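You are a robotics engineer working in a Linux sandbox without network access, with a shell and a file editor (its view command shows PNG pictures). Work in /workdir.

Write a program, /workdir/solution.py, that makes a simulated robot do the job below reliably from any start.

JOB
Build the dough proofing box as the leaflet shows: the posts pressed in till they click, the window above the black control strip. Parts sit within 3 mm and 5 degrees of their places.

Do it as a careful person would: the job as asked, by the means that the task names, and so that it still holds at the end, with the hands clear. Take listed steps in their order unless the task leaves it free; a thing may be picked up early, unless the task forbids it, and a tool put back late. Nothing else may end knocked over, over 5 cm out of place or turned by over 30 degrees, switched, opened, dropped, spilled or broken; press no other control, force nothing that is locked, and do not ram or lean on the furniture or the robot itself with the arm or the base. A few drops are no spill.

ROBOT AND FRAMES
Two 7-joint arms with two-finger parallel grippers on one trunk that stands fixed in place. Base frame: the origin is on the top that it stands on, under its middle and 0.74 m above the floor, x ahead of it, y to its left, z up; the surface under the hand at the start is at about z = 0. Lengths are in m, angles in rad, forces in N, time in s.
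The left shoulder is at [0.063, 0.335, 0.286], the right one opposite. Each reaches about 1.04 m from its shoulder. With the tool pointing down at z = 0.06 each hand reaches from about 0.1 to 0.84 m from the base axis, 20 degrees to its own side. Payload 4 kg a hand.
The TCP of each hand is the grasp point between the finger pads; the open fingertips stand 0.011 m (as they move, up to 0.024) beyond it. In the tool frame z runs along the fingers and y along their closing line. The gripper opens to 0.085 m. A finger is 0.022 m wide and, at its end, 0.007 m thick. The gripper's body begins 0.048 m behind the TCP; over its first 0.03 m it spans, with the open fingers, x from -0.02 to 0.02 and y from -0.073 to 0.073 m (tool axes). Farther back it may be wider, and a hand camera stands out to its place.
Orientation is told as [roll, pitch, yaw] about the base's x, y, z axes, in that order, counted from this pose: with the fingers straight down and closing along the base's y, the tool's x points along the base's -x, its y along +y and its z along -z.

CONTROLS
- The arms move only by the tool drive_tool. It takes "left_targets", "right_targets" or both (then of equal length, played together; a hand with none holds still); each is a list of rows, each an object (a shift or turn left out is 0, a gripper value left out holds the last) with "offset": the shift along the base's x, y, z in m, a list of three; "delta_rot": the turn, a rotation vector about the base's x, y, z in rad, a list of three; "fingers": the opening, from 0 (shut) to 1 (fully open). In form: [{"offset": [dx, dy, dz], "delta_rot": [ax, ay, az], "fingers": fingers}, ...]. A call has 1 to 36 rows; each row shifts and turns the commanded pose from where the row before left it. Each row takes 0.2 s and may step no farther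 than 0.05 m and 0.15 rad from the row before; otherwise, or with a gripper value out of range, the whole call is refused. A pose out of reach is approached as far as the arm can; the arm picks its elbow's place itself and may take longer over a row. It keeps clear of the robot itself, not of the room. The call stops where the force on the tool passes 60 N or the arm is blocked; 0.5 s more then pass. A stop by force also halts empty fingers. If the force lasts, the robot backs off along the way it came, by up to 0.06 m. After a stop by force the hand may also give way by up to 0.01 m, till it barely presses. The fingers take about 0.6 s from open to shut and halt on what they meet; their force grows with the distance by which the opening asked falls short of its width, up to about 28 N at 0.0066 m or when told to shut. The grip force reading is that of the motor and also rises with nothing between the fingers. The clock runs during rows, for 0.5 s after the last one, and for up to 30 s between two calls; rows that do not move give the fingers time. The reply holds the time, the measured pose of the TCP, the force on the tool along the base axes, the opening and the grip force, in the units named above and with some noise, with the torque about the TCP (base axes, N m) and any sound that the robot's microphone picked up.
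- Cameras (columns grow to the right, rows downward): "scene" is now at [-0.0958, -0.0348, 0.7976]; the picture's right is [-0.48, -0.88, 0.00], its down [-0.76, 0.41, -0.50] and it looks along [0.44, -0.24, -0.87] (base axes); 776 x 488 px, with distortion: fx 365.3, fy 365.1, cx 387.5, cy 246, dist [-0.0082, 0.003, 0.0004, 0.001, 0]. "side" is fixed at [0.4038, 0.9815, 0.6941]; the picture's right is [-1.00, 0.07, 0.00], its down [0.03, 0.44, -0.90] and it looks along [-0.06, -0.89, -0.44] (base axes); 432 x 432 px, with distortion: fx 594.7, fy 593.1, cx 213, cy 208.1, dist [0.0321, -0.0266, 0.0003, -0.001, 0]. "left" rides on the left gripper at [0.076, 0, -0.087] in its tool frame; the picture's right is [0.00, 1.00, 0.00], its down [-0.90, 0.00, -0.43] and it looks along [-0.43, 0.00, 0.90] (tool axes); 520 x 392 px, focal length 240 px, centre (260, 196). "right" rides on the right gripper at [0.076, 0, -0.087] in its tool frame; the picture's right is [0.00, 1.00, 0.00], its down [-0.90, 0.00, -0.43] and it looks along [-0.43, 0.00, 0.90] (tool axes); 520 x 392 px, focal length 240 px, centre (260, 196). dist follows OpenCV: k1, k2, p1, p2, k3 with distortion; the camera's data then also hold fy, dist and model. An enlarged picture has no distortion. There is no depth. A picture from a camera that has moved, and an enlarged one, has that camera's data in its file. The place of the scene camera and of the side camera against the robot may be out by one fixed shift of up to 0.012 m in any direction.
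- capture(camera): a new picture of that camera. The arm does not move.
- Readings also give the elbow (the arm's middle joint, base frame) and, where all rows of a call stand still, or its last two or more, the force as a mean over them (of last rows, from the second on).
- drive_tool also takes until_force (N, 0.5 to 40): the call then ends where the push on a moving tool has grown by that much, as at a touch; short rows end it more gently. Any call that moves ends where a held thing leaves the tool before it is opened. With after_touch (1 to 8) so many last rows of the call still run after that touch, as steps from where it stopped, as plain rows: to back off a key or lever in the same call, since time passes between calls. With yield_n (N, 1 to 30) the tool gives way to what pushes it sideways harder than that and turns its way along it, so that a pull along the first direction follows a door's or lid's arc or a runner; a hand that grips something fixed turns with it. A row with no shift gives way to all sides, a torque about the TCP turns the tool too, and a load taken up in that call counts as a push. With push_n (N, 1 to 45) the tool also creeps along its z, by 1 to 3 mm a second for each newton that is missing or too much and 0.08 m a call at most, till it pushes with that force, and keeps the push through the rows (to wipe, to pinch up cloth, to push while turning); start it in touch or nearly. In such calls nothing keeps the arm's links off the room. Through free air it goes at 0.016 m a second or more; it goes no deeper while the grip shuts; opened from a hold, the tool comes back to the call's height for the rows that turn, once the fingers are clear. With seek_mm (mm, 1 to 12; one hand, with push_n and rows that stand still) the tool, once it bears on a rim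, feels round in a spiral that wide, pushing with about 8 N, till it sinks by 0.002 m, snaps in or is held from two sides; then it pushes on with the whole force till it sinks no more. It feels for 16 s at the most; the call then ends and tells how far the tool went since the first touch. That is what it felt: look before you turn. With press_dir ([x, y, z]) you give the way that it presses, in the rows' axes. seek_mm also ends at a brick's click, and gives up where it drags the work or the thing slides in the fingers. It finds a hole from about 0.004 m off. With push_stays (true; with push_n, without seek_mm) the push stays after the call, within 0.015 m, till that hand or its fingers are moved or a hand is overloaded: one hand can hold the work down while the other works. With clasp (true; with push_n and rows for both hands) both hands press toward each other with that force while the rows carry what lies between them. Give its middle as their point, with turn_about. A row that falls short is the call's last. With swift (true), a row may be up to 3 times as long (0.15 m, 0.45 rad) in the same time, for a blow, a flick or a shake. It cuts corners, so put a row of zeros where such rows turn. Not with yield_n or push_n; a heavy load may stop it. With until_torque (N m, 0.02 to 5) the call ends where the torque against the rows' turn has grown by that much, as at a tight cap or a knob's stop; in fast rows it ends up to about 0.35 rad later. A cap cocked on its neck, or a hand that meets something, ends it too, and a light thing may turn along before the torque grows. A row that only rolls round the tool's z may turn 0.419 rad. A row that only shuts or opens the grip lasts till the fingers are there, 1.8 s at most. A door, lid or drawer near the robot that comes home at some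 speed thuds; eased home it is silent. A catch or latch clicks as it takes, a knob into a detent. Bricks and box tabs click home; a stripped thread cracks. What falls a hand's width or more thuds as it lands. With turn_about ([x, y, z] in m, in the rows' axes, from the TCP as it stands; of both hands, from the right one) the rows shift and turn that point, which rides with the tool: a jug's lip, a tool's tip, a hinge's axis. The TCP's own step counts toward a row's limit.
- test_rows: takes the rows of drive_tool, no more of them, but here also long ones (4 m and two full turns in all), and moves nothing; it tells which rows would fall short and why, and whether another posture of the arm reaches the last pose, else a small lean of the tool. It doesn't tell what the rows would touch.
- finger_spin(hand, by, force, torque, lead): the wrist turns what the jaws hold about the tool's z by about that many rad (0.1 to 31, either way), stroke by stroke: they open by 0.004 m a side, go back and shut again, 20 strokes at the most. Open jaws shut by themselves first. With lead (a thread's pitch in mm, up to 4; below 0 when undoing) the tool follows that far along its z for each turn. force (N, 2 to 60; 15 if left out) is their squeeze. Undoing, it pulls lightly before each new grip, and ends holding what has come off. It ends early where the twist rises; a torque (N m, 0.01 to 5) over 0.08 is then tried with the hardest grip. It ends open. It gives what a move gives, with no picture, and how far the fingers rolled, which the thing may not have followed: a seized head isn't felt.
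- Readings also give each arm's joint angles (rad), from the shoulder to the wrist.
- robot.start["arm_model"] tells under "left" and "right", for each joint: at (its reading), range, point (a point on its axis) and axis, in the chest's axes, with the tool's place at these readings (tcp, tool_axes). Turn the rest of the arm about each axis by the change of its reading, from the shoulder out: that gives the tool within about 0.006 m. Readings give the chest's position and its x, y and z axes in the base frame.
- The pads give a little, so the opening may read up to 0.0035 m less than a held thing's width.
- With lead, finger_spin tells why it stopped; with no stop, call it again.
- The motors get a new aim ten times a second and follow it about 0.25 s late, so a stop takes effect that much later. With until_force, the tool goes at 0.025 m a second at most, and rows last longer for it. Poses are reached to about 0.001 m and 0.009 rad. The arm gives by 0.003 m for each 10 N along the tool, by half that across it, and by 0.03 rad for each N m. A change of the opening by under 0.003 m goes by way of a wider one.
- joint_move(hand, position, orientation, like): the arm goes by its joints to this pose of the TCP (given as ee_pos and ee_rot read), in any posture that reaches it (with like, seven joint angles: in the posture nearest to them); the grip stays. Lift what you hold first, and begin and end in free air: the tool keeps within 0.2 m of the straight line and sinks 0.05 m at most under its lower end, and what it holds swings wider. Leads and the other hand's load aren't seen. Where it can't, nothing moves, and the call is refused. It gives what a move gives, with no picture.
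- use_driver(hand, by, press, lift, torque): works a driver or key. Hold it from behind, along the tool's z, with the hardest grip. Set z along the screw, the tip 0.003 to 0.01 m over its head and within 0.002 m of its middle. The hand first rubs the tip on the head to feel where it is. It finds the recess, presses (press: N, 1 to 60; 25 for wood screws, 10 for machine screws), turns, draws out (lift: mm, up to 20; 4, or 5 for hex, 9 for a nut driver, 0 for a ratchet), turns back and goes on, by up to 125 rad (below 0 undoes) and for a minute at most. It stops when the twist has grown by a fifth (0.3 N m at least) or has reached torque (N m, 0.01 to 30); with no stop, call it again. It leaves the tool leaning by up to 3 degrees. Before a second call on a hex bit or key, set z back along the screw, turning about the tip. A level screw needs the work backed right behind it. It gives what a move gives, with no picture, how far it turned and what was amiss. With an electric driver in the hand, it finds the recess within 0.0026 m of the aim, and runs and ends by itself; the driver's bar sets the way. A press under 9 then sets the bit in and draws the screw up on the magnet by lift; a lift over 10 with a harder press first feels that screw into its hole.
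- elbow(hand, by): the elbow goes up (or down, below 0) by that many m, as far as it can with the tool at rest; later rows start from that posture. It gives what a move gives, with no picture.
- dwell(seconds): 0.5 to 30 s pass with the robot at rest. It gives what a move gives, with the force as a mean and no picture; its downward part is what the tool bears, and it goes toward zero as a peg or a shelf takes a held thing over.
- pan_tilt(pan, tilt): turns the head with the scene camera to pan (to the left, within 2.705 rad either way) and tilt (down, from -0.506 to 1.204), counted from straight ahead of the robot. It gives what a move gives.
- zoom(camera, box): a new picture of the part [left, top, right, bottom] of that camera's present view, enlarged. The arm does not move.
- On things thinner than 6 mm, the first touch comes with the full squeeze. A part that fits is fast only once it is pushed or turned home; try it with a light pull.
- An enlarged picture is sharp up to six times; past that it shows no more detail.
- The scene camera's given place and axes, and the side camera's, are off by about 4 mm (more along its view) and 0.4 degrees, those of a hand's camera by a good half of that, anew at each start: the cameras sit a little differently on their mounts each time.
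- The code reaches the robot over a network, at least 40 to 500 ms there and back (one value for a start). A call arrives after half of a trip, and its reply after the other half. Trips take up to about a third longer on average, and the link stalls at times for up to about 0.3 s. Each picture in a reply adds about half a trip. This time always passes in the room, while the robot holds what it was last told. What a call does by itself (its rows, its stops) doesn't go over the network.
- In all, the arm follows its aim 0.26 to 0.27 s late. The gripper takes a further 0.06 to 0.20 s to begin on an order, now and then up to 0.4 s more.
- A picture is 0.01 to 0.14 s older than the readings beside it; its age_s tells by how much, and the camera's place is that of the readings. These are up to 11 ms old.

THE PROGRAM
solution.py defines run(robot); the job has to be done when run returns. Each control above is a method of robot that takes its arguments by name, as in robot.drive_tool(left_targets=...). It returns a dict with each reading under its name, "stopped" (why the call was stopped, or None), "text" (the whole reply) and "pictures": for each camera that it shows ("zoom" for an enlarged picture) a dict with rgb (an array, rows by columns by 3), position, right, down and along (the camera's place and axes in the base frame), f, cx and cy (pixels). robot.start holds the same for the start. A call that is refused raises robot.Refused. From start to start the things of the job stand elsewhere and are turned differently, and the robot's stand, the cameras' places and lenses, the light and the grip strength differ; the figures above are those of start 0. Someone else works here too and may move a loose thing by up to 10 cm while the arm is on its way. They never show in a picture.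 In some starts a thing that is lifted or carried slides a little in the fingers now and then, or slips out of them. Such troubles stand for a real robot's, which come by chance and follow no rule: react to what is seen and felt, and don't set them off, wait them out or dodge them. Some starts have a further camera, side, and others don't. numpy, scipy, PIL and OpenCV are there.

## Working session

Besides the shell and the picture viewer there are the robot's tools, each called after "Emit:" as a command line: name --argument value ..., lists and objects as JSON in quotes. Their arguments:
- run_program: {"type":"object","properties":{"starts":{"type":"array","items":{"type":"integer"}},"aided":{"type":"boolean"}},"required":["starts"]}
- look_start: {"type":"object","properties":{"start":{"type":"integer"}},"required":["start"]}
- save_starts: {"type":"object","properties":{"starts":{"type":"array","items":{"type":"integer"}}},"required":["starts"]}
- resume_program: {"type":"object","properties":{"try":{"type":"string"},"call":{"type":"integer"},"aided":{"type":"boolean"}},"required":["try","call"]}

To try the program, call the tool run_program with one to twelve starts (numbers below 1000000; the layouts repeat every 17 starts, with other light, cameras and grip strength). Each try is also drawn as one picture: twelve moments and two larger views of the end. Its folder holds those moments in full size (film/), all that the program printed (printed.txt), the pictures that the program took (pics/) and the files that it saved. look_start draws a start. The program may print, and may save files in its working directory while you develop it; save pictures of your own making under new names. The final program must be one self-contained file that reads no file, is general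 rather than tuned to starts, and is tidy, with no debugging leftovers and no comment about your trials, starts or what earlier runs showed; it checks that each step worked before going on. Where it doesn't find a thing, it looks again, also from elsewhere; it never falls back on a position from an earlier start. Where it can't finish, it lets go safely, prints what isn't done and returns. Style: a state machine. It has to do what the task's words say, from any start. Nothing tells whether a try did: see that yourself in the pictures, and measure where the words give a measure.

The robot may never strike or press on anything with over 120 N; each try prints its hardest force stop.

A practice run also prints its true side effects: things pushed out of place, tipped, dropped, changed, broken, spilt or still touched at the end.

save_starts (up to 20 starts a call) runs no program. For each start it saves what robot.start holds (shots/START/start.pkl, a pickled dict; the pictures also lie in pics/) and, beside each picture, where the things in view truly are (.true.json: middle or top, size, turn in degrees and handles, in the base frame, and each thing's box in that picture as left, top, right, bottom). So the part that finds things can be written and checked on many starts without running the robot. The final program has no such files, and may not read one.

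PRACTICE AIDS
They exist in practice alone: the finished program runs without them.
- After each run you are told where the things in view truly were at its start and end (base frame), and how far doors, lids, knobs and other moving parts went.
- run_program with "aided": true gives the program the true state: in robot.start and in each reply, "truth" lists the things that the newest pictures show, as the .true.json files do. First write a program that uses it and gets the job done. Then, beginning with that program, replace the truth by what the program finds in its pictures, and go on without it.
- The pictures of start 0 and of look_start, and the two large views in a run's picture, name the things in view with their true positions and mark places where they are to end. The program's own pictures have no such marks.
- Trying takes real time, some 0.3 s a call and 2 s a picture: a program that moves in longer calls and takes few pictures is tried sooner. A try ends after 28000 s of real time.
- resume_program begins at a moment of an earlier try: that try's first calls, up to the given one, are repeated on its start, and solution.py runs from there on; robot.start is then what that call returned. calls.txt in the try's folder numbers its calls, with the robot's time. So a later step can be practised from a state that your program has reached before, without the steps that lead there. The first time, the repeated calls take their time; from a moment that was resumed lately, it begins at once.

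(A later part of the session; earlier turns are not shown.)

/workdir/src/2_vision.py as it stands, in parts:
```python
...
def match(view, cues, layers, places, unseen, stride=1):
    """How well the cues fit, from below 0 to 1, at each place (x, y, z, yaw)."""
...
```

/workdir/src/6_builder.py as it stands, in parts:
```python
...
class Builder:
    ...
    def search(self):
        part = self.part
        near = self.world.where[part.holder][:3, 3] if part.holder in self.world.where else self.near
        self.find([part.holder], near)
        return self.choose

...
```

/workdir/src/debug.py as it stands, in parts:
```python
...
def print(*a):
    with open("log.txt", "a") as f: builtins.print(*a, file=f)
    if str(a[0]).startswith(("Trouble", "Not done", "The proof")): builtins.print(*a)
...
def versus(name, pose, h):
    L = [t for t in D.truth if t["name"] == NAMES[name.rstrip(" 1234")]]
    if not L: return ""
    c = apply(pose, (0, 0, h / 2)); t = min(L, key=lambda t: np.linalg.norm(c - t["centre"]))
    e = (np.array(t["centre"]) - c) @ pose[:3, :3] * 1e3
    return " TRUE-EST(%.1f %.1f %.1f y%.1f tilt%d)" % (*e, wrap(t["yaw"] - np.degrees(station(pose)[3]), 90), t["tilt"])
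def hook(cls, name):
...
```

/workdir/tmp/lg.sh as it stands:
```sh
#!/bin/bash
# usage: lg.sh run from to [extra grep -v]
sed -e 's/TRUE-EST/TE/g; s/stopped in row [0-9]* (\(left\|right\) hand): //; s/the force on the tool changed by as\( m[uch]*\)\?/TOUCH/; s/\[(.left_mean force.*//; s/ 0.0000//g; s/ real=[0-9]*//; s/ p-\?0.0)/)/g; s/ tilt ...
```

Emit:
run_program --starts '[0,1,2,3,4,5,6,7,8,9,10,12]' --aided true

```text
start 0: the program ran to its end; ended at 314 s after 184 calls; force stops 0; side effects: none; picture: runs/011_start0/film.png
truly, at the start (base frame, m): proofer base middle [0.264, -0.251, 0.02], turned 158.0 degrees; water pan middle [0.336, -0.731, 0.008], turned -141.0 degrees; slatted rack middle [0.5, -0.672, 0.015], turned 120.0 degrees; proofer lid middle [0.206, -0.542, 0.019], turned 170.0 degrees; clear window panel middle [0.209, 0.02, 0.065], turned -108.0 degrees; short side panel middle [0.249, 0.007, 0.065], turned -108.0 degrees; short side panel middle [0.289, -0.007, 0.065], turned -108.0 degrees; long back panel middle [0.329, -0.02, 0.065], turned -108.0 degrees; corner post middle [0.461, 0.189, 0.076], turned -103.0 degrees; corner post middle [0.448, 0.135, 0.076], turned -103.0 degrees; corner post middle [0.436, 0.082, 0.076], turned -103.0 degrees; corner post middle [0.423, 0.028, 0.076], turned -103.0 degrees; post stand middle [0.442, 0.108, 0.013], turned -103.0 degrees; leaflet middle [0.607, -0.252, 0.133], turned -95.0 degrees; crank knob middle [0.469, 0.25, 0.021], turned 90.0 degrees; panel stand middle [0.269, 0.0, 0.015], turned -108.0 degrees
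truly, at the end (base frame, m): proofer base middle [0.264, -0.252, 0.02], turned 158.0 degrees; water pan middle [0.265, -0.252, 0.042], turned 157.0 degrees; slatted rack middle [0.261, -0.25, 0.054], turned 158.0 degrees; proofer lid middle [0.206, -0.542, 0.019], turned 170.0 degrees; clear window panel middle [0.209, 0.02, 0.065], turned -108.0 degrees; short side panel middle [0.249, 0.007, 0.065], turned -108.0 degrees; short side panel middle [0.289, -0.007, 0.065], turned -108.0 degrees; long back panel middle [0.329, -0.02, 0.065], turned -108.0 degrees; corner post middle [0.15, -0.281, 0.082], turned -23.0 degrees; corner post middle [0.202, -0.151, 0.082], turned -112.0 degrees; corner post middle [0.378, -0.223, 0.082], turned 157.0 degrees; corner post middle [0.325, -0.352, 0.082], turned 157.0 degrees; panel stand middle [0.269, 0.0, 0.015], turned -108.0 degrees
Trouble: the left arm didn't arrive (None)
Not done: back panel, side panel 1, side panel 2, window, lid

start 1: the program ran to its end; ended at 311 s after 211 calls; force stops 0; side effects: proof post0 is still touched; picture: runs/011_start1/film.png
truly, at the start (base frame, m): proofer base middle [0.314, -0.047, 0.02], turned 127.0 degrees; water pan middle [0.313, -0.541, 0.008], turned -102.0 degrees; slatted rack middle [0.553, -0.348, 0.015], turned -136.0 degrees; proofer lid middle [0.27, -0.321, 0.019], turned 7.0 degrees; clear window panel middle [0.205, 0.246, 0.065], turned -90.0 degrees; short side panel middle [0.247, 0.246, 0.065], turned -90.0 degrees; short side panel middle [0.289, 0.246, 0.065], turned -90.0 degrees; long back panel middle [0.331, 0.245, 0.065], turned -90.0 degrees; corner post middle [0.428, 0.32, 0.076], turned -75.0 degrees; corner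 post middle [0.442, 0.267, 0.076], turned -75.0 degrees; corner post middle [0.456, 0.213, 0.076], turned -75.0 degrees; corner post middle [0.471, 0.16, 0.076], turned -75.0 degrees; post stand middle [0.449, 0.24, 0.013], turned -75.0 degrees; crank knob middle [0.469, 0.45, 0.021], turned 90.0 degrees; leaflet middle [0.644, -0.007, 0.133], turned -92.0 degrees; panel stand middle [0.268, 0.246, 0.015], turned -90.0 degrees
truly, at the end (base frame, m): proofer base middle [0.314, -0.047, 0.02], turned 127.0 degrees; water pan middle [0.315, -0.046, 0.042], turned -53.0 degrees; slatted rack middle [0.314, -0.046, 0.049], turned -53.0 degrees; proofer lid middle [0.27, -0.321, 0.019], turned 7.0 degrees; clear window panel middle [0.205, 0.246, 0.065], turned -90.0 degrees; short side panel middle [0.247, 0.246, 0.065], turned -90.0 degrees; short side panel middle [0.289, 0.246, 0.065], turned -90.0 degrees; long back panel middle [0.331, 0.245, 0.065], turned -90.0 degrees; corner post middle [0.202, -0.012, 0.101], turned -53.0 degrees; corner post middle [0.315, -0.165, 0.082], turned -53.0 degrees; corner post middle [0.313, 0.071, 0.082], turned -53.0 degrees; corner post middle [0.427, -0.081, 0.082], turned -143.0 degrees; panel stand middle [0.268, 0.246, 0.015], turned -90.0 degrees; post stand middle [0.449, 0.24, 0.013], turned -75.0 degrees; leaflet middle [0.644, -0.007, 0.133], turned -92.0 degrees
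Trouble: the post 4 won't go in
Not done: post 4, back panel, side panel 1, side panel 2, window, lid

start 2: the program ran to its end; ended at 525 s after 305 calls; force stops 0; side effects: none; picture: runs/011_start2/film.png
truly, at the start (base frame, m): proofer base middle [0.276, 0.222, 0.02], turned -179.0 degrees; water pan middle [0.3, -0.319, 0.008], turned -3.0 degrees; slatted rack middle [0.459, -0.149, 0.015], turned -171.0 degrees; proofer lid middle [0.216, -0.081, 0.019], turned -137.0 degrees; clear window panel middle [0.275, 0.416, 0.065], turned -81.0 degrees; short side panel middle [0.316, 0.422, 0.065], turned -81.0 degrees; short side panel middle [0.358, 0.428, 0.065], turned -81.0 degrees; long back panel middle [0.4, 0.434, 0.065], turned -81.0 degrees; corner post middle [0.495, 0.488, 0.076], turned -89.0 degrees; corner post middle [0.497, 0.433, 0.076], turned -89.0 degrees; corner post middle [0.498, 0.378, 0.076], turned -89.0 degrees; corner post middle [0.499, 0.323, 0.076], turned -89.0 degrees; spindle middle [0.479, 0.745, 0.085], turned -90.0 degrees; crank knob middle [0.469, 0.65, 0.021], turned 90.0 degrees; spindle cap middle [0.369, 0.67, 0.009], turned 90.0 degrees; spindle stand middle [0.479, 0.745, 0.013], turned 90.0 degrees
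truly, at the end (base frame, m): proofer base middle [0.276, 0.224, 0.02], turned -178.0 degrees; water pan middle [0.276, 0.223, 0.042], turned 2.0 degrees; slatted rack middle [0.275, 0.224, 0.049], turned -179.0 degrees; proofer lid middle [0.216, -0.081, 0.019], turned -137.0 degrees; clear window panel middle [0.217, 0.406, 0.018], turned -82.0 degrees; short side panel middle [0.182, 0.222, 0.091], turned 92.0 degrees; short side panel middle [0.371, 0.227, 0.091], turned 91.0 degrees; long back panel middle [0.277, 0.154, 0.091], turned -178.0 degrees; corner post middle [0.179, 0.291, 0.082], turned -179.0 degrees; corner post middle [0.183, 0.151, 0.082], turned 92.0 degrees; corner post middle [0.373, 0.157, 0.082], turned -179.0 degrees; corner post middle [0.369, 0.296, 0.082], turned 2.0 degrees; panel stand middle [0.337, 0.425, 0.015], turned -81.0 degrees; post stand middle [0.497, 0.405, 0.013], turned -89.0 degrees; feed worm middle [0.279, 0.66, 0.016], turned -90.0 degrees
Trouble: dropped the window
Not done: window, lid

start 3: the program ran to its end; ended at 623 s after 340 calls; force stops 0; side effects: none; picture: runs/011_start3/film.png
truly, at the start (base frame, m): proofer base middle [0.313, 0.024, 0.02], turned 8.0 degrees; water pan middle [0.317, -0.481, 0.008], turned 78.0 degrees; slatted rack middle [0.568, -0.347, 0.015], turned 171.0 degrees; proofer lid middle [0.29, -0.262, 0.019], turned 33.0 degrees; clear window panel middle [0.277, 0.265, 0.065], turned -73.0 degrees; short side panel middle [0.317, 0.277, 0.065], turned -73.0 degrees; short side panel middle [0.358, 0.289, 0.065], turned -73.0 degrees; long back panel middle [0.398, 0.301, 0.065], turned -73.0 degrees; corner post middle [0.491, 0.387, 0.076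], turned -92.0 degrees; corner post middle [0.489, 0.332, 0.076], turned -92.0 degrees; corner post middle [0.488, 0.277, 0.076], turned -92.0 degrees; corner post middle [0.486, 0.222, 0.076], turned -92.0 degrees; leaflet middle [0.628, -0.034, 0.133], turned -92.0 degrees; post stand middle [0.488, 0.305, 0.013], turned -92.0 degrees; spindle middle [0.479, 0.545, 0.085], turned -90.0 degrees; crank knob middle [0.469, 0.45, 0.021], turned 90.0 degrees
truly, at the end (base frame, m): proofer base middle [0.313, 0.025, 0.02], turned 8.0 degrees; water pan middle [0.312, 0.025, 0.042], turned -171.0 degrees; slatted rack middle [0.313, 0.025, 0.049], turned -172.0 degrees; proofer lid middle [0.313, 0.024, 0.16], turned 8.0 degrees; clear window panel middle [0.323, -0.044, 0.091], turned -172.0 degrees; short side panel middle [0.408, 0.037, 0.091], turned -82.0 degrees; short side panel middle [0.22, 0.012, 0.091], turned -82.0 degrees; long back panel middle [0.303, 0.094, 0.091], turned 8.0 degrees; corner post middle [0.397, 0.108, 0.082], turned -172.0 degrees; corner post middle [0.417, -0.031, 0.082], turned 98.0 degrees; corner post middle [0.209, 0.08, 0.082], turned -82.0 degrees; corner post middle [0.229, -0.058, 0.082], turned -82.0 degrees; cone burr middle [0.269, 0.63, 0.012], turned -90.0 degrees; grind spacer middle [0.269, 0.705, 0.005], turned -90.0 degrees; ring burr middle [0.279, 0.54, 0.01], turned -90.0 degrees; bearing bush middle [0.359, 0.685, 0.016], turned -90.0 degrees
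The proofing box is built.

start 4: the program ran to its end; ended at 117 s after 61 calls; force stops 0; side effects: proof rack is still touched; picture: runs/011_start4/film.png
truly, at the start (base frame, m): proofer base middle [0.278, -0.353, 0.02], turned -113.0 degrees; water pan middle [0.314, -0.913, 0.008], turned -104.0 degrees; slatted rack middle [0.373, -0.648, 0.015], turned -157.0 degrees; proofer lid middle [0.09, -0.632, 0.019], turned -18.0 degrees; clear window panel middle [0.11, -0.113, 0.065], turned -82.0 degrees; short side panel middle [0.152, -0.107, 0.065], turned -82.0 degrees; short side panel middle [0.193, -0.102, 0.065], turned -82.0 degrees; long back panel middle [0.235, -0.096, 0.065], turned -82.0 degrees; corner post middle [0.341, 0.036, 0.076], turned -81.0 degrees; corner post middle [0.349, -0.018, 0.076], turned -81.0 degrees; corner post middle [0.358, -0.073, 0.076], turned -81.0 degrees; corner post middle [0.366, -0.127, 0.076], turned -81.0 degrees; leaflet middle [0.567, -0.321, 0.133], turned -81.0 degrees; crank knob middle [0.419, 0.1, 0.021], turned 90.0 degrees; post stand middle [0.354, -0.046, 0.013], turned -81.0 degrees; spindle middle [0.429, 0.195, 0.085], turned -90.0 degrees
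truly, at the end (base frame, m): proofer base middle [0.278, -0.353, 0.02], turned -113.0 degrees; water pan middle [0.278, -0.352, 0.042], turned -113.0 degrees; slatted rack middle [0.278, -0.356, 0.106], turned -114.0 degrees; proofer lid middle [0.09, -0.632, 0.019], turned -18.0 degrees; clear window panel middle [0.11, -0.113, 0.065], turned -82.0 degrees; short side panel middle [0.152, -0.107, 0.065], turned -82.0 degrees; short side panel middle [0.193, -0.102, 0.065], turned -82.0 degrees; long back panel middle [0.235, -0.096, 0.065], turned -82.0 degrees; corner post middle [0.341, 0.036, 0.076], turned -81.0 degrees; corner post middle [0.349, -0.018, 0.076], turned -81.0 degrees; corner post middle [0.358, -0.073, 0.076], turned -81.0 degrees; corner post middle [0.366, -0.127, 0.076], turned -81.0 degrees; leaflet middle [0.567, -0.321, 0.133], turned -81.0 degrees; panel stand middle [0.173, -0.104, 0.015], turned -82.0 degrees; post stand middle [0.354, -0.046, 0.013], turned -81.0 degrees; mill foot middle [0.299, 0.53, 0.075], turned -90.0 degrees
Trouble: lost the base
Not done: rack, post 1, post 2, post 3, post 4, back panel, side panel 1, side panel 2, window, lid

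start 5: the program ran to its end; ended at 553 s after 334 calls; force stops 0; side effects: none; picture: runs/011_start5/film.png
truly, at the start (base frame, m): proofer base middle [0.358, -0.016, 0.02], turned -118.0 degrees; water pan middle [0.37, -0.513, 0.008], turned -78.0 degrees; slatted rack middle [0.617, -0.327, 0.015], turned -155.0 degrees; proofer lid middle [0.335, -0.316, 0.019], turned 16.0 degrees; clear window panel middle [0.287, 0.286, 0.065], turned -90.0 degrees; short side panel middle [0.329, 0.285, 0.065], turned -90.0 degrees; short side panel middle [0.371, 0.285, 0.065], turned -90.0 degrees; long back panel middle [0.413, 0.285, 0.065], turned -90.0 degrees; corner post middle [0.491, 0.389, 0.076], turned -94.0 degrees; corner post middle [0.487, 0.335, 0.076], turned -94.0 degrees; corner post middle [0.483, 0.28, 0.076], turned -94.0 degrees; corner post middle [0.479, 0.225, 0.076], turned -94.0 degrees; spindle middle [0.479, 0.545, 0.085], turned -90.0 degrees; leaflet middle [0.642, -0.012, 0.133], turned -90.0 degrees; post stand middle [0.485, 0.307, 0.013], turned -94.0 degrees; crank knob middle [0.469, 0.45, 0.021], turned 90.0 degrees
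truly, at the end (base frame, m): proofer base middle [0.358, -0.016, 0.02], turned -118.0 degrees; water pan middle [0.357, -0.015, 0.042], turned -118.0 degrees; slatted rack middle [0.358, -0.015, 0.049], turned 62.0 degrees; proofer lid middle [0.359, -0.016, 0.16], turned 62.0 degrees; clear window panel middle [0.296, 0.017, 0.091], turned -118.0 degrees; short side panel middle [0.314, -0.1, 0.091], turned -28.0 degrees; short side panel middle [0.403, 0.068, 0.091], turned -28.0 degrees; long back panel middle [0.421, -0.048, 0.091], turned -118.0 degrees; corner post middle [0.252, -0.067, 0.082], turned 152.0 degrees; corner post middle [0.376, -0.132, 0.082], turned 152.0 degrees; corner post middle [0.34, 0.101, 0.082], turned -28.0 degrees; corner post middle [0.464, 0.036, 0.082], turned -28.0 degrees; cone burr middle [0.269, 0.63, 0.012], turned -90.0 degrees; grind spacer middle [0.269, 0.705, 0.005], turned -90.0 degrees; ring burr middle [0.279, 0.54, 0.01], turned -90.0 degrees; bearing bush middle [0.359, 0.685, 0.016], turned -90.0 degrees
The proofing box is built.

start 6: the program ran to its end; ended at 193 s after 127 calls; force stops 0; side effects: proof post3 is still touched; picture: runs/011_start6/film.png
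truly, at the start (base frame, m): proofer base middle [0.233, 0.0, 0.02], turned 180.0 degrees; water pan middle [0.271, -0.477, 0.008], turned -63.0 degrees; slatted rack middle [0.441, -0.384, 0.015], turned 85.0 degrees; proofer lid middle [0.253, -0.29, 0.019], turned -92.0 degrees; clear window panel middle [0.199, 0.279, 0.065], turned -51.0 degrees; short side panel middle [0.232, 0.305, 0.065], turned -51.0 degrees; short side panel middle [0.265, 0.332, 0.065], turned -51.0 degrees; long back panel middle [0.297, 0.358, 0.065], turned -51.0 degrees; corner post middle [0.431, 0.371, 0.076], turned -92.0 degrees; corner post middle [0.429, 0.316, 0.076], turned -92.0 degrees; corner post middle [0.427, 0.261, 0.076], turned -92.0 degrees; corner post middle [0.424, 0.206, 0.076], turned -92.0 degrees; post stand middle [0.428, 0.288, 0.013], turned -92.0 degrees; leaflet middle [0.593, -0.045, 0.133], turned -90.0 degrees; crank knob middle [0.419, 0.5, 0.021], turned 90.0 degrees; spindle middle [0.429, 0.595, 0.085], turned -90.0 degrees
truly, at the end (base frame, m): proofer base middle [0.234, -0.002, 0.02], turned 179.0 degrees; water pan middle [0.234, -0.002, 0.042], turned 178.0 degrees; slatted rack middle [0.233, -0.002, 0.049], turned 179.0 degrees; proofer lid middle [0.253, -0.29, 0.019], turned -92.0 degrees; clear window panel middle [0.199, 0.279, 0.065], turned -51.0 degrees; short side panel middle [0.232, 0.305, 0.065], turned -51.0 degrees; short side panel middle [0.265, 0.332, 0.065], turned -51.0 degrees; long back panel middle [0.297, 0.358, 0.065], turned -51.0 degrees; corner post middle [0.431, 0.371, 0.076], turned -92.0 degrees; corner post middle [0.429, 0.316, 0.076], turned -92.0 degrees; corner post middle [0.427, 0.261, 0.076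], turned -92.0 degrees; corner post middle [0.331, 0.066, 0.082], turned -91.0 degrees; post stand middle [0.428, 0.288, 0.013], turned -92.0 degrees; leaflet middle [0.593, -0.045, 0.133], turned -90.0 degrees; panel stand middle [0.248, 0.318, 0.015], turned -51.0 degrees; ring burr middle [0.229, 0.59, 0.01], turned -90.0 degrees
Trouble: the post 1 won't go in
Not done: post 1, post 2, post 3, post 4, back panel, side panel 1, side panel 2, window, lid

start 7: the program ran to its end; ended at 559 s after 308 calls; force stops 0; side effects: none; picture: runs/011_start7/film.png
truly, at the start (base frame, m): proofer base middle [0.241, 0.046, 0.02], turned -27.0 degrees; water pan middle [0.272, -0.383, 0.008], turned 11.0 degrees; slatted rack middle [0.573, -0.339, 0.015], turned 168.0 degrees; proofer lid middle [0.248, -0.224, 0.019], turned 172.0 degrees; clear window panel middle [0.237, 0.337, 0.065], turned -121.0 degrees; short side panel middle [0.273, 0.315, 0.065], turned -121.0 degrees; short side panel middle [0.309, 0.294, 0.065], turned -121.0 degrees; long back panel middle [0.345, 0.272, 0.065], turned -121.0 degrees; corner post middle [0.519, 0.423, 0.076], turned -89.0 degrees; corner post middle [0.52, 0.368, 0.076], turned -89.0 degrees; corner post middle [0.52, 0.313, 0.076], turned -89.0 degrees; corner post middle [0.521, 0.258, 0.076], turned -89.0 degrees; spindle middle [0.479, 0.595, 0.085], turned -90.0 degrees; crank knob middle [0.469, 0.5, 0.021], turned 90.0 degrees; spindle cap middle [0.369, 0.52, 0.009], turned 90.0 degrees; feed worm middle [0.279, 0.51, 0.016], turned -90.0 degrees
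truly, at the end (base frame, m): proofer base middle [0.241, 0.046, 0.02], turned -27.0 degrees; water pan middle [0.24, 0.046, 0.042], turned 153.0 degrees; slatted rack middle [0.241, 0.046, 0.049], turned -27.0 degrees; proofer lid middle [0.248, -0.224, 0.019], turned 172.0 degrees; clear window panel middle [0.237, 0.337, 0.065], turned -121.0 degrees; short side panel middle [0.326, 0.004, 0.091], turned 63.0 degrees; short side panel middle [0.157, 0.089, 0.091], turned 63.0 degrees; long back panel middle [0.272, 0.109, 0.091], turned 153.0 degrees; corner post middle [0.124, 0.026, 0.082], turned 153.0 degrees; corner post middle [0.187, 0.151, 0.082], turned 153.0 degrees; corner post middle [0.294, -0.059, 0.082], turned 153.0 degrees; corner post middle [0.357, 0.066, 0.082], turned -27.0 degrees; panel stand middle [0.291, 0.305, 0.015], turned -121.0 degrees; cone burr middle [0.269, 0.68, 0.012], turned -90.0 degrees; ring burr middle [0.279, 0.59, 0.01], turned -90.0 degrees; feed worm middle [0.279, 0.51, 0.016], turned -90.0 degrees
Trouble: the window won't go in
Not done: window, lid

start 8: the program ran to its end; ended at 549 s after 330 calls; force stops 0; side effects: none; picture: runs/011_start8/film.png
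truly, at the start (base frame, m): proofer base middle [0.222, -0.029, 0.02], turned -8.0 degrees; water pan middle [0.305, -0.565, 0.008], turned -7.0 degrees; slatted rack middle [0.561, -0.342, 0.015], turned 146.0 degrees; proofer lid middle [0.272, -0.334, 0.019], turned -168.0 degrees; clear window panel middle [0.213, 0.288, 0.065], turned -123.0 degrees; short side panel middle [0.248, 0.264, 0.065], turned -123.0 degrees; short side panel middle [0.283, 0.241, 0.065], turned -123.0 degrees; long back panel middle [0.318, 0.218, 0.065], turned -123.0 degrees; corner post middle [0.451, 0.305, 0.076], turned -95.0 degrees; corner post middle [0.445, 0.25, 0.076], turned -95.0 degrees; corner post middle [0.44, 0.195, 0.076], turned -95.0 degrees; corner post middle [0.435, 0.141, 0.076], turned -95.0 degrees; post stand middle [0.443, 0.223, 0.013], turned -95.0 degrees; crank knob middle [0.469, 0.45, 0.021], turned 90.0 degrees; spindle middle [0.479, 0.545, 0.085], turned -90.0 degrees; leaflet middle [0.627, 0.019, 0.133], turned -90.0 degrees
truly, at the end (base frame, m): proofer base middle [0.222, -0.029, 0.02], turned -8.0 degrees; water pan middle [0.222, -0.029, 0.042], turned -8.0 degrees; slatted rack middle [0.222, -0.03, 0.049], turned 172.0 degrees; proofer lid middle [0.223, -0.03, 0.16], turned 172.0 degrees; clear window panel middle [0.213, -0.098, 0.091], turned 172.0 degrees; short side panel middle [0.128, -0.015, 0.091], turned -98.0 degrees; short side panel middle [0.315, -0.042, 0.091], turned -98.0 degrees; long back panel middle [0.232, 0.039, 0.091], turned 172.0 degrees; corner post middle [0.118, -0.086, 0.082], turned 83.0 degrees; corner post middle [0.137, 0.053, 0.082], turned -8.0 degrees; corner post middle [0.306, -0.112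, 0.082], turned -98.0 degrees; corner post middle [0.326, 0.027, 0.082], turned -98.0 degrees; cone burr middle [0.269, 0.63, 0.012], turned -90.0 degrees; grind spacer middle [0.269, 0.705, 0.005], turned -90.0 degrees; ring burr middle [0.279, 0.54, 0.01], turned -90.0 degrees; bearing bush middle [0.359, 0.685, 0.016], turned -90.0 degrees
The proofing box is built.

start 9: the program ran to its end; ended at 132 s after 61 calls; force stops 0; side effects: none; picture: runs/011_start9/film.png
truly, at the start (base frame, m): proofer base middle [0.382, -0.241, 0.02], turned -88.0 degrees; water pan middle [0.411, -0.71, 0.008], turned -6.0 degrees; slatted rack middle [0.491, -0.558, 0.015], turned 2.0 degrees; proofer lid middle [0.218, -0.542, 0.019], turned 1.0 degrees; clear window panel middle [0.245, 0.082, 0.065], turned -89.0 degrees; short side panel middle [0.287, 0.082, 0.065], turned -89.0 degrees; short side panel middle [0.329, 0.083, 0.065], turned -89.0 degrees; long back panel middle [0.371, 0.083, 0.065], turned -89.0 degrees; corner post middle [0.475, 0.186, 0.076], turned -93.0 degrees; corner post middle [0.472, 0.131, 0.076], turned -93.0 degrees; corner post middle [0.468, 0.076, 0.076], turned -93.0 degrees; corner post middle [0.465, 0.021, 0.076], turned -93.0 degrees; leaflet middle [0.631, -0.203, 0.133], turned -90.0 degrees; post stand middle [0.47, 0.103, 0.013], turned -93.0 degrees; panel stand middle [0.308, 0.082, 0.015], turned -89.0 degrees; crank knob middle [0.469, 0.25, 0.021], turned 90.0 degrees
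truly, at the end (base frame, m): proofer base middle [0.382, -0.241, 0.02], turned -88.0 degrees; water pan middle [0.46, -0.581, 0.038], turned 15.0 degrees; slatted rack middle [0.491, -0.558, 0.015], turned 2.0 degrees; proofer lid middle [0.218, -0.542, 0.019], turned 1.0 degrees; clear window panel middle [0.245, 0.082, 0.065], turned -89.0 degrees; short side panel middle [0.287, 0.082, 0.065], turned -89.0 degrees; short side panel middle [0.329, 0.083, 0.065], turned -89.0 degrees; long back panel middle [0.371, 0.083, 0.065], turned -89.0 degrees; corner post middle [0.475, 0.186, 0.076], turned -93.0 degrees; corner post middle [0.472, 0.131, 0.076], turned -93.0 degrees; corner post middle [0.468, 0.076, 0.076], turned -93.0 degrees; corner post middle [0.465, 0.021, 0.076], turned -93.0 degrees; cone burr middle [0.269, 0.43, 0.012], turned -90.0 degrees; ring burr middle [0.279, 0.34, 0.01], turned -90.0 degrees; grind spacer middle [0.269, 0.505, 0.005], turned -90.0 degrees; feed worm middle [0.279, 0.26, 0.016], turned -90.0 degrees
Trouble: can't find: pan
Not done: pan, rack, post 1, post 2, post 3, post 4, back panel, side panel 1, side panel 2, window, lid

start 10: the program ran to its end; ended at 346 s after 181 calls; force stops 0; side effects: proof post1 is still touched; picture: runs/011_start10/film.png
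truly, at the start (base frame, m): proofer base middle [0.341, -0.348, 0.02], turned 16.0 degrees; water pan middle [0.336, -0.829, 0.008], turned 162.0 degrees; slatted rack middle [0.567, -0.703, 0.015], turned -1.0 degrees; proofer lid middle [0.162, -0.643, 0.019], turned 158.0 degrees; clear window panel middle [0.179, -0.062, 0.065], turned -103.0 degrees; short side panel middle [0.219, -0.071, 0.065], turned -103.0 degrees; short side panel middle [0.26, -0.081, 0.065], turned -103.0 degrees; long back panel middle [0.301, -0.09, 0.065], turned -103.0 degrees; corner post middle [0.412, 0.029, 0.076], turned -74.0 degrees; corner post middle [0.427, -0.024, 0.076], turned -74.0 degrees; corner post middle [0.442, -0.077, 0.076], turned -74.0 degrees; corner post middle [0.457, -0.13, 0.076], turned -74.0 degrees; leaflet middle [0.612, -0.216, 0.133], turned -89.0 degrees; post stand middle [0.434, -0.051, 0.013], turned -74.0 degrees; crank knob middle [0.469, 0.15, 0.021], turned 90.0 degrees; spindle middle [0.479, 0.245, 0.085], turned -90.0 degrees
truly, at the end (base frame, m): proofer base middle [0.339, -0.347, 0.02], turned 14.0 degrees; water pan middle [0.339, -0.346, 0.042], turned -166.0 degrees; slatted rack middle [0.339, -0.347, 0.049], turned 14.0 degrees; proofer lid middle [0.162, -0.643, 0.019], turned 158.0 degrees; clear window panel middle [0.179, -0.062, 0.065], turned -103.0 degrees; short side panel middle [0.219, -0.071, 0.065], turned -103.0 degrees; short side panel middle [0.26, -0.081, 0.065], turned -103.0 degrees; long back panel middle [0.301, -0.09, 0.065], turned -103.0 degrees; corner post middle [0.412, 0.029, 0.076], turned -74.0 degrees; corner post middle [0.264, -0.438, 0.082], turned -166.0 degrees; corner post middle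 [0.448, -0.391, 0.082], turned -166.0 degrees; corner post middle [0.413, -0.255, 0.082], turned -166.0 degrees; panel stand middle [0.24, -0.076, 0.015], turned -103.0 degrees; mill foot middle [0.349, 0.58, 0.075], turned -90.0 degrees; leaflet middle [0.612, -0.216, 0.133], turned -89.0 degrees; post stand middle [0.434, -0.051, 0.013], turned -74.0 degrees
Trouble: the post 3 won't go in
Not done: post 3, post 4, back panel, side panel 1, side panel 2, window, lid

start 12: the program ran to its end; ended at 673 s after 330 calls; force stops 0; side effects: proof window is still touched; picture: runs/011_start12/film.png
truly, at the start (base frame, m): proofer base middle [0.231, -0.518, 0.02], turned 142.0 degrees; water pan middle [0.312, -1.044, 0.008], turned -88.0 degrees; slatted rack middle [0.557, -0.856, 0.015], turned -78.0 degrees; proofer lid middle [0.24, -0.823, 0.019], turned -161.0 degrees; clear window panel middle [0.21, -0.216, 0.065], turned -107.0 degrees; short side panel middle [0.25, -0.228, 0.065], turned -107.0 degrees; short side panel middle [0.29, -0.241, 0.065], turned -107.0 degrees; long back panel middle [0.331, -0.253, 0.065], turned -107.0 degrees; corner post middle [0.461, -0.198, 0.076], turned -89.0 degrees; corner post middle [0.461, -0.253, 0.076], turned -89.0 degrees; corner post middle [0.462, -0.308, 0.076], turned -89.0 degrees; corner post middle [0.463, -0.363, 0.076], turned -89.0 degrees; spindle middle [0.479, 0.045, 0.085], turned -90.0 degrees; crank knob middle [0.469, -0.05, 0.021], turned 90.0 degrees; spindle stand middle [0.479, 0.045, 0.013], turned 90.0 degrees; leaflet middle [0.632, -0.531, 0.133], turned -94.0 degrees
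truly, at the end (base frame, m): proofer base middle [0.231, -0.518, 0.02], turned 141.0 degrees; water pan middle [0.232, -0.518, 0.042], turned 141.0 degrees; slatted rack middle [0.231, -0.519, 0.049], turned 141.0 degrees; proofer lid middle [0.24, -0.823, 0.019], turned -161.0 degrees; clear window panel middle [0.271, -0.459, 0.202], turned 143.0 degrees; short side panel middle [0.157, -0.459, 0.091], turned 51.0 degrees; short side panel middle [0.305, -0.578, 0.091], turned 51.0 degrees; long back panel middle [0.187, -0.573, 0.091], turned 141.0 degrees; corner post middle [0.201, -0.404, 0.082], turned 141.0 degrees; corner post middle [0.113, -0.513, 0.082], turned 141.0 degrees; corner post middle [0.262, -0.632, 0.082], turned 142.0 degrees; corner post middle [0.349, -0.523, 0.082], turned -38.0 degrees; panel stand middle [0.269, -0.234, 0.015], turned -107.0 degrees; post stand middle [0.462, -0.28, 0.013], turned -89.0 degrees; leaflet middle [0.632, -0.531, 0.133], turned -94.0 degrees
Trouble: the window won't go in
Not done: window, lid
```

```bash
cd /workdir && cat > tmp/holds.py <<'E'
import re,sys,glob
for d in sorted(glob.glob('/workdir/runs/%s*'%sys.argv[1]),key=lambda s:int(s.split('start')[-1])):
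    part=st='';out=[];last=None
    for l in open(d+'/log.txt'):
        m=re.match(r'#\d+ t=(\d+) real=\d+ (\w+) (.*)',l)
        if m:
            st,p=m[2],m[3].replace(' ','').replace('panel','').replace('post','p')
            if st=='GRIP': out.append(' | '+p+':'); last=None
            if st in('LOST','RETRY'): out.append(' '+st[0:2]+m[1])
        if 'left the tool' in l: out.append(' LEFT(%s)'%st)
        m=re.search(r'nominal +TRUE-EST\((\S+) (\S+) (\S+) y(\S+) tilt(\d+)',l)
        if m:
            v=[float(x) for x in m.groups()]
            if (last is None and (abs(v[0])>1.6 or abs(v[2])>1.8 or v[4]>1)) or (last is not None and (abs(v[0]-last[0])>1.6 or abs(v[2]-last[2])>1.6 or abs(v[4]-last[4])>1)): out.append(' %s(%.1f %.1f t%d)'%(st[0],v[0],v[2],v[4]))
            last=v
    print(d.split('_')[-1],''.join(out))
E
python3 tmp/holds.py 011; grep -h mount runs/011*/log.txt | sed 's/TRUE-EST//; s/  */ /g'
```

```text
start0  | pan: | rack: | p1: | p2: | p3: | p4:
start1  | pan: | rack: | p1: | p2: | p3: | p4: RE272 A(-1.3 -0.1 t3) RE282 RE292 RE302 RE311
start2  | pan: C(1.8 -0.3 t0) A(1.2 -2.0 t0) | rack: | p1: | p2: C(2.1 0.2 t0) | p3: | p4: C(2.0 0.6 t1) A(2.5 -1.1 t0) | back: RE344 | side1: C(2.0 0.1 t0) | side2: C(2.2 -0.6 t0) | window: C(1.8 -0.1 t0) LEFT(CARRY) LO522
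start3  | pan: | rack: | p1: | p2: | p3: | p4: C(2.1 0.5 t0) | back: | side1: | side2: | window: | lid:
start4  | pan: | rack: C(2.2 0.2 t0)
start5  | pan: | rack: | p1: C(-3.1 0.0 t0) | p2: A(-0.9 -3.0 t1) | p3: | p4: | back: C(-1.7 -0.6 t0) A(-1.0 -3.6 t0) | side1: | side2: C(-2.5 -0.7 t0) | window: | lid: C(-1.7 -0.5 t0)
start6  | pan: | rack: A(-0.8 -4.6 t0) | p1: C(0.7 -11.0 t1) RE158 RE167 RE175 RE184 RE193
start7  | pan: C(-1.9 -0.5 t0) | rack: | p1: | p2: | p3: | p4: C(2.4 0.1 t1) | back: | side1: | side2: RE493
start8  | pan: | rack: | p1: | p2: | p3: | p4: C(2.3 -0.2 t0) | back: | side1: | side2: | window: | lid:
start9  | pan: LEFT(CARRY) LO75
start10  | pan: | rack: | p1: | p2: | p3: C(-1.0 -24.2 t0) RE294 RE307 RE320 RE333 RE346
start12  | pan: | rack: | p1: | p2: | p3: | p4: C(2.5 0.0 t1) | back: | side1: | side2: | window: RE624 RE637 RE646 RE659 RE673
 mount 1.00/631 [-1.66 -0.92 -1.51 2.97 5.4 -3.17] (-0.0 -0.8 0.5 y-0.1 tilt0)
 mount 0.97/547 [ 3.55 2.05 -3.96 -2.91 0.57 6.8 ] (0.5 0.7 0.5 y0.2 tilt0)
 mount 1.00/665 [ 1.25 0.99 0.98 1.08 1.65 -1.87] (-0.6 -0.5 0.5 y0.2 tilt0)
 mount 0.99/636 [ 1.01 2.53 -1.81 0.94 2.73 -0.61] (0.6 0.4 0.5 y0.0 tilt0)
 mount 0.94/625 [-1.21 -1.68 3.84 0.64 -4.63 2.98] (0.4 0.9 0.5 y0.5 tilt0)
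 mount 1.00/628 [ 2.47 0.9 1.91 5.81 -2.52 2.95] (-0.9 -0.5 0.5 y0.4 tilt0)
 mount 1.00/671 [ 0.74 -0.02 0.44 -5.28 2.81 1.48] (0.6 -0.1 0.5 y-0.2 tilt0)
 mount 1.00/612 [ 1.63 2.06 -0.32 -3.01 -4.12 -0.71] (-0.3 0.9 0.5 y-0.3 tilt0)
 mount 1.00/630 [-1.53 -0.05 2.4 1.56 4.81 -3.53] (0.3 -0.5 0.5 y-0.4 tilt0)
 mount 1.00/662 [-0.3 1.23 -1.38 3.01 3.4 4.73] (-0.6 -0.5 0.5 y-0.3 tilt0)
 mount 1.00/679 [-0.55 -0.63 -5. -1.88 1.8 2.46] (1.3 -1.1 0.5 y0.3 tilt0)
 mount 1.00/633 [ 0.33 0.76 1.49 -0.61 -0.06 1.14] (-0.5 0.4 0.5 y-0.3 tilt0)
 mount 1.00/660 [ 0.28 1.25 4.32 -0.47 1.97 -0.3 ] (0.4 -0.8 0.5 y-0.3 tilt0)
 mount 1.00/661 [-1.19 1.21 4.5 1.19 -0.09 1.45] (0.4 -0.4 0.5 y0.3 tilt0)
 mount 1.00/657 [-1.44 -1.36 -1.62 -1.59 1.58 -3.1 ] (0.7 0.7 0.5 y-0.2 tilt0)
 mount 1.00/637 [-2.14 0.63 -2.08 3.01 -4.58 -0.27] (-0.4 0.1 0.5 y-0.2 tilt0)
 mount 1.00/646 [-0.77 2.19 2.05 1.94 1.25 3.17] (0.6 0.4 0.5 y-0.1 tilt0)
 mount 0.97/581 [ 1.24 -0.56 3.08 0.84 -4.53 2.04] (0.2 1.7 0.5 y0.0 tilt0)
 mount 1.00/668 [ 2.15 0.68 -6. 4.05 -0.28 2.84] (0.3 0.0 0.5 y0.0 tilt0)
```

```bash
cd /workdir && echo S0; tmp/lg.sh 011_start0 45 70 "APPROACH\|CARRY\|ALIGN"| cut -c1-140; tmp/lg.sh 011_start0 176 190 | cut -c1-140; echo S1; tmp/lg.sh 011_start1 160 186 "APPROACH\|CARRY\|ALIGN" | cut -c1-140; echo S4;  tmp/lg.sh 011_start4 57 62| cut -c1-140; echo S7; tmp/lg.sh 011_start7 283 296| cut -c1-140
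```

```text
S0
 #45 r (0.2641 -0.2510 0.0614 y-22.3 p17.7) F [0.3, 0.0, -0.2] op 0.0781 
 #47 measure base 1.00/99 [0.5 0.1 3.5] TE(-0.6 -0.7 0.5 y0.0)
 placed pan TE(-1.5 -1.1 0.0 y0.0)
 plan right grip (0.0200 0.0402 y0.0 p8.6) seat (0.0000 0.0340 y180.0) cost 2.08
 #49 measure rack 0.04/9 [-4.1 0. -4.2] TE(0.7 9.5 0.0 y-0.1)
 #49 find rack 0.025 1.00 (0.5018 -0.6715 y-59.7) TE(-0.5 -1.8 0.0 y-0.3)
 #49 measure rack 1.00/230 [-1.1 -2.2 -2.2] TE(0.6 0.4 0.0 y-0.2)
 #51 measure rack 0.98/169 [ 0. -0.1 -0.1] TE(0.6 0.5 0.0 y-0.2)
 #53 r (0.5081 -0.6891 0.0396 y-59.9 p8.8) F [-0.6, -0.5, -0.5] op 0.0501 
 #57 r (0.5091 -0.6886 0.0404 y-59.7 p8.8) F [0.1, 0.1, 0.1] op 0.0431 
 #59 hold 0.83/90 nominal TE(0.5 -0.3 -0.6 y-0.2 tilt1) fit TE(-2.9 0.0 1.3 y-0.2 tilt1) p-1.0
 #61 measure base 1.00/62 [-0.1 0.2 1.9] TE(-0.4 -0.9 0.5 y-0.1)
 #62 hold 0.77/76 nominal TE(0.2 0.4 0.1 y-0.7 tilt1) fit TE(-2.3 0.5 0.9 y-0.7 tilt1) p0.3
 #68 r (0.2787 -0.2575 0.0790 y-21.9 p8.6) F [-0.8, -0.8, -0.3] op 0.0431 TOUCH 
 over seat 3.9 []
 #69 r (0.2788 -0.2575 0.0789 y-21.9 p8.6) F [-0.3, -0.6, -0.7] op 0.0504 
 #180 l (0.1503 -0.2810 0.1396 y-22.7 p8.0) F [0.7, -2.0, 0.7] op 0.0199 TOUCH [('heard', 'snap')]
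 over seat 1.1 ['snap']
#180 t=309 PRESS post 4
 over seat 1.1 ['snap']
 #181 l (0.1493 -0.2805 0.1395 y-22.7 p8.0) F [0.8, 0.4, -0.2] op 0.0399 
 #182 l (0.1503 -0.2772 0.1828 y-22.6 p7.9) F [-0.4, -1.2, 0.2] op 0.0399 [('left hand out of reach, approached as far as the arm can', 'row
 #183 measure base 0.93/184 [ 0.2 0.2 -0.3] TE(0.7 0.3 0.5 y0.3)
 #183 find base 0.025 0.52 NO
 #183 find base 0.15 0.57 (0.1290 -0.2759 y82.0) TE(42.4 -130.3 0.5 y-14.0)
 #183 measure base 0.15/37 [9.3 2.2 6.8] TE(32.1 -132.8 0.5 y-14.4)
 placed post 4 TE(-0.2 -0.4 0.5 y-0.7)
 plan left grip (0.0000 0.1072 y0.0 p-8.6) seat (0.0000 0.0700 0.0340 y180.0) cost 1.36
#183 t=311 APPROACH back panel
 #184 l (0.1499 -0.2773 0.1830 y-22.7 p8.0) F [0.2, 0.2, 0.0] op 0.0318 [('left hand out of reach, approached as far as the arm can', 'row 1
Trouble: the left arm didn't arrive (None)
#184 t=314 GIVE_UP back panel
Not done: back panel, side panel 1, side panel 2, window, lid
S1
 #160 l (0.4291 0.3184 0.1334 y-74.9 p-0.3) F [-0.2, 0.7, -0.1] op 0.0399 
 #164 l (0.4284 0.3189 0.1327 y-74.9 p-0.3) F [-0.1, 0.5, -0.8] op 0.0197 
 #166 hold 0.94/68 nominal TE(-1.3 0.2 -0.1 y-0.1) fit TE(-1.3 0.1 -0.9 y-0.1) p0.4
 #168 measure base 0.88/148 [ 0. -0.1 1.9] TE(0.6 0.5 0.5 y-0.0)
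 #168 find base 0.025 0.52 NO
 #168 find base 0.15 0.50 NO
 #169 hold 0.69/50 nominal TE(-2.0 -0.1 -0.1 y-0.1) fit TE(-1.8 0.1 2.2 y-0.1) p-2.3
 #175 l (0.2029 -0.0155 0.1582 y-53.1 p2.3) F [0.1, -0.7, 0.4] op 0.0197 TOUCH 
 over seat 17.1 []
#175 t=272 RETRY post 4
 #177 measure base 0.86/137 [ 0.1 -0.1 -1.2] TE(0.5 0.5 0.5 y0.0)
 #177 find base 0.025 0.43 NO
 #177 find base 0.15 0.45 NO
 #178 hold 0.69/50 nominal TE(-1.3 0.2 -0.1 y0.1 tilt3) fit TE(-1.2 0.3 3.3 y0.1 tilt3) p-3.2
 #184 l (0.2037 -0.0159 0.1581 y-53.1 p3.3) F [-0.2, 0.9, 0.9] op 0.0197 TOUCH 
 over seat 15.8 []
#184 t=282 RETRY post 4
 #186 measure base 0.86/138 [-0.1 -0.1 0.3] TE(0.6 0.6 0.5 y0.0)
 #186 find base 0.025 0.44 NO
 #186 find base 0.15 0.44 NO
S4
 #57 r (0.3753 -0.6471 0.0416 y23.4 p17.2) F [-0.2, -0.4, -0.5] op 0.0438 
#58 t=112 CARRY rack
 #59 hold 0.80/101 nominal TE(2.2 -0.1 0.2 y-0.4) fit TE(3.4 0.1 1.5 y-0.4) p0.3
#60 t=117 ALIGN rack
 #61 measure base 1.00/6 [-0. -0.3 -0.8] TE(1.4 -0.6 0.5 y0.3)
 #61 find base 0.025 0.39 NO
 #61 find base 0.15 0.39 NO
Trouble: lost the base
#61 t=117 GIVE_UP rack
Not done: rack, post 1, post 2, post 3, post 4, back panel, side panel 1, side panel 2, window, lid
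S7
 #283 l (0.3260 0.0024 0.1571 y-116.7) F [-3.5, -2.7, -1.0] op 0.0044 
 #284 l (0.3259 0.0024 0.1398 y-116.8) F [-5.0, -2.2, 11.4] op 0.0044 
 over seat 0.2 []
#284 t=514 PRESS side panel 2
 #285 l (0.3259 0.0025 0.1399 y-116.7 p-0.1) F [-1.0, -1.1, 2.0] op 0.0044 TOUCH 
 #286 l (0.3259 0.0024 0.1398 y-116.7) F [-1.6, -1.4, 0.7] op 0.0044 TOUCH 
 #287 l (0.3259 0.0022 0.1397 y-116.7) F [-6.4, 7.1, 35.9] op 0.0044 
 over seat 0.1 []
 #288 l (0.3258 0.0024 0.1397 y-116.7) F [0.3, -0.2, 0.2] op 0.0321 
 #290 measure base 0.93/188 [-0. 0.3 0.9] TE(-0.4 0.0 0.5 y-0.3)
 #290 find base 0.025 0.65 (0.2402 0.0425 y-26.7) TE(-0.9 3.5 0.5 y-0.3)
 #290 measure base 0.94/187 [-0.5 3.4 0.9] TE(-0.4 0.0 0.5 y-0.3)
 #290 find base 0.15 0.65 (0.2412 0.0435 y-25.1) TE(-1.2 2.1 0.5 y-1.9)
 #290 measure base 0.93/180 [ -0.8 2.1 -28.3] TE(-0.4 0.0 0.5 y-0.3)
 placed side panel 2 TE(0.7 0.6 -0.3 y-0.3)
 plan right grip (0.0150 0.1072 y180.0 p-8.6) seat (0.0000 -0.0700 0.0340 y-0.0) cost 2.34
#292 t=538 APPROACH window
 #294 measure panel stand 0.50/54 [ 1.9 -1. -0.2] TE(-0.8 1.3 0.0 y-0.1)
 #294 find panel stand 0.025 1.00 (0.2923 0.3051 y-120.9) TE(0.7 -1.1 0.0 y-0.1)
 #294 measure panel stand 0.50/55 [ 1.5 -2.4 -0.3] TE(-0.8 1.3 0.0 y-0.1)
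 #294 find panel stand 0.15 1.00 (0.2913 0.3041 y-120.7) TE(-0.6 -0.7 0.0 y-0.3)
 #294 measure panel stand 0.50/54 [ 0.1 -2.1 -4.3] TE(-0.8 1.3 0.0 y-0.1)
#294 t=543 SEARCH window
 #295 find panel stand None 1.00 (0.2840 0.3140 y-119.3) TE(4.4 10.5 0.0 y-1.7)
 plan right grip (0.0150 0.1072 y180.0 p-8.6) seat (0.0000 -0.0700 0.0340 y-0.0) cost 1.94
#295 t=543 APPROACH window
```

```bash
cd /workdir && echo S12; tmp/lg.sh 011_start12 285 318 "APPROACH\|CARRY\|ALIGN\|find"| cut -c1-150; echo S2; tmp/lg.sh 011_start2 296 306| cut -c1-150;  echo S9; tmp/lg.sh 011_start9 28 36| cut -c1-150; grep -c "measure" runs/011*/log.txt | tr '\n' ' '
```

```text
S12
 #286 r (0.2076 -0.2163 0.1166 y73.8 p17.4) F [0.2, 1.3, 0.0] op 0.0042 
 #288 hold 0.64/52 nominal TE(-1.1 -0.3 0.2 y0.2) fit TE(-2.2 0.8 -6.7 y0.2) p0.2
 #290 measure base 0.69/25 [ 2. -1.1 17.2] TE(-2.8 0.6 0.5 y-1.4)
 #290 measure base 0.26/37 [ 0.1 2. -5.6] TE(74.8 -178.9 0.5 y39.8)
 #291 hold 0.97/60 nominal TE(-1.5 -0.5 0.1 y-0.4) fit TE(-1.9 -1.2 0.3 y-0.4) p0.2
 #297 r (0.2720 -0.4593 0.2571 y-37.6 p17.3) F [-0.4, 0.4, 0.2] op 0.0042 TOUCH 
 over seat 114.5 []
#297 t=624 RETRY window
 #299 measure base 0.69/22 [-0.2 -0.1 -0.9] TE(-2.7 0.7 0.5 y-1.3)
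 #299 measure base 0.30/44 [ 2.1 3.4 -30.4] TE(79.3 -172.8 0.5 y41.7)
 #300 hold 0.97/57 nominal TE(-0.6 0.4 -0.2 y-0.4) fit TE(-1.3 -0.2 0.6 y-0.4) p0.2
 #306 r (0.2718 -0.4602 0.2561 y-37.6 p17.2) F [-0.3, 0.0, -0.6] op 0.0042 TOUCH 
 over seat 113.5 []
#306 t=637 RETRY window
 #308 measure base 0.70/26 [0. 0.2 1.4] TE(-2.7 0.5 0.5 y-1.4)
 #309 hold 0.98/58 nominal TE(-0.7 -0.2 -0.1 y-0.4 tilt1) fit TE(-0.7 -1.0 1.4 y-0.4 tilt1) p0.2
 #312 r (0.2722 -0.4607 0.2545 y-37.5 p17.9) F [0.8, -0.5, 0.5] op 0.0042 TOUCH 
 over seat 111.9 []
#312 t=646 RETRY window
 #314 measure base 0.66/19 [-1. 0.6 -9.2] TE(-1.7 -0.1 0.5 y-0.9)
 #315 hold 0.97/56 nominal TE(0.2 -0.4 -0.9 y-0.4 tilt2) fit TE(-0.1 -1.0 2.7 y-0.4 tilt2) p0.2
S2
 #298 l (0.2742 0.4174 0.1135 y99.0 p0.2) F [1.0, 0.3, -1.3] op 0.0039 
#299 t=519 CARRY window
 #300 hold 0.82/28 nominal TE(1.8 -0.2 -0.1 y-0.1) fit TE(1.7 -0.1 -6.1 y-0.1) p0.2
 #301 l (0.2747 0.4173 0.2868 y99.1 p0.1) F [1.1, 0.3, 0.6] op 0.0 the held thing left the tool; the comman 
#301 t=522 LOST window
Trouble: dropped the window
#305 t=524 GIVE_UP window
Not done: window, lid
S9
 #28 r (0.4095 -0.7103 0.0216 y-5.6 p-0.2) F [1.0, -0.3, -0.9] op 0.0781 
 #32 r (0.4099 -0.7085 0.0229 y-5.6 p-0.1) F [0.8, 0.1, -0.4] op 0.0558 
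#33 t=72 CARRY pan
 #34 hold 0.90/57 nominal TE(-1.5 -0.1 -0.3 y-0.4) fit TE(-1.2 -0.2 1.8 y-0.4) p-0.1
 #35 r (0.4701 -0.4881 0.1021 y35.6 p-0.1) F [-0.5, -0.6, -0.3] op 0.0 the held thing left the tool; the comm 
#35 t=75 LOST pan
runs/011_start0/log.txt:38 runs/011_start1/log.txt:40 runs/011_start10/log.txt:36 runs/011_start12/log.txt:67 runs/011_start2/log.txt:57 runs/011_start3/log.txt:78 runs/011_start4/log.txt:7 runs/011_start5/log.txt:75 runs/011_start6/log.txt:19 runs/011_start7/log.txt:77 runs/011_start8/log.txt:70 runs/011_start9/log.txt:3 
```

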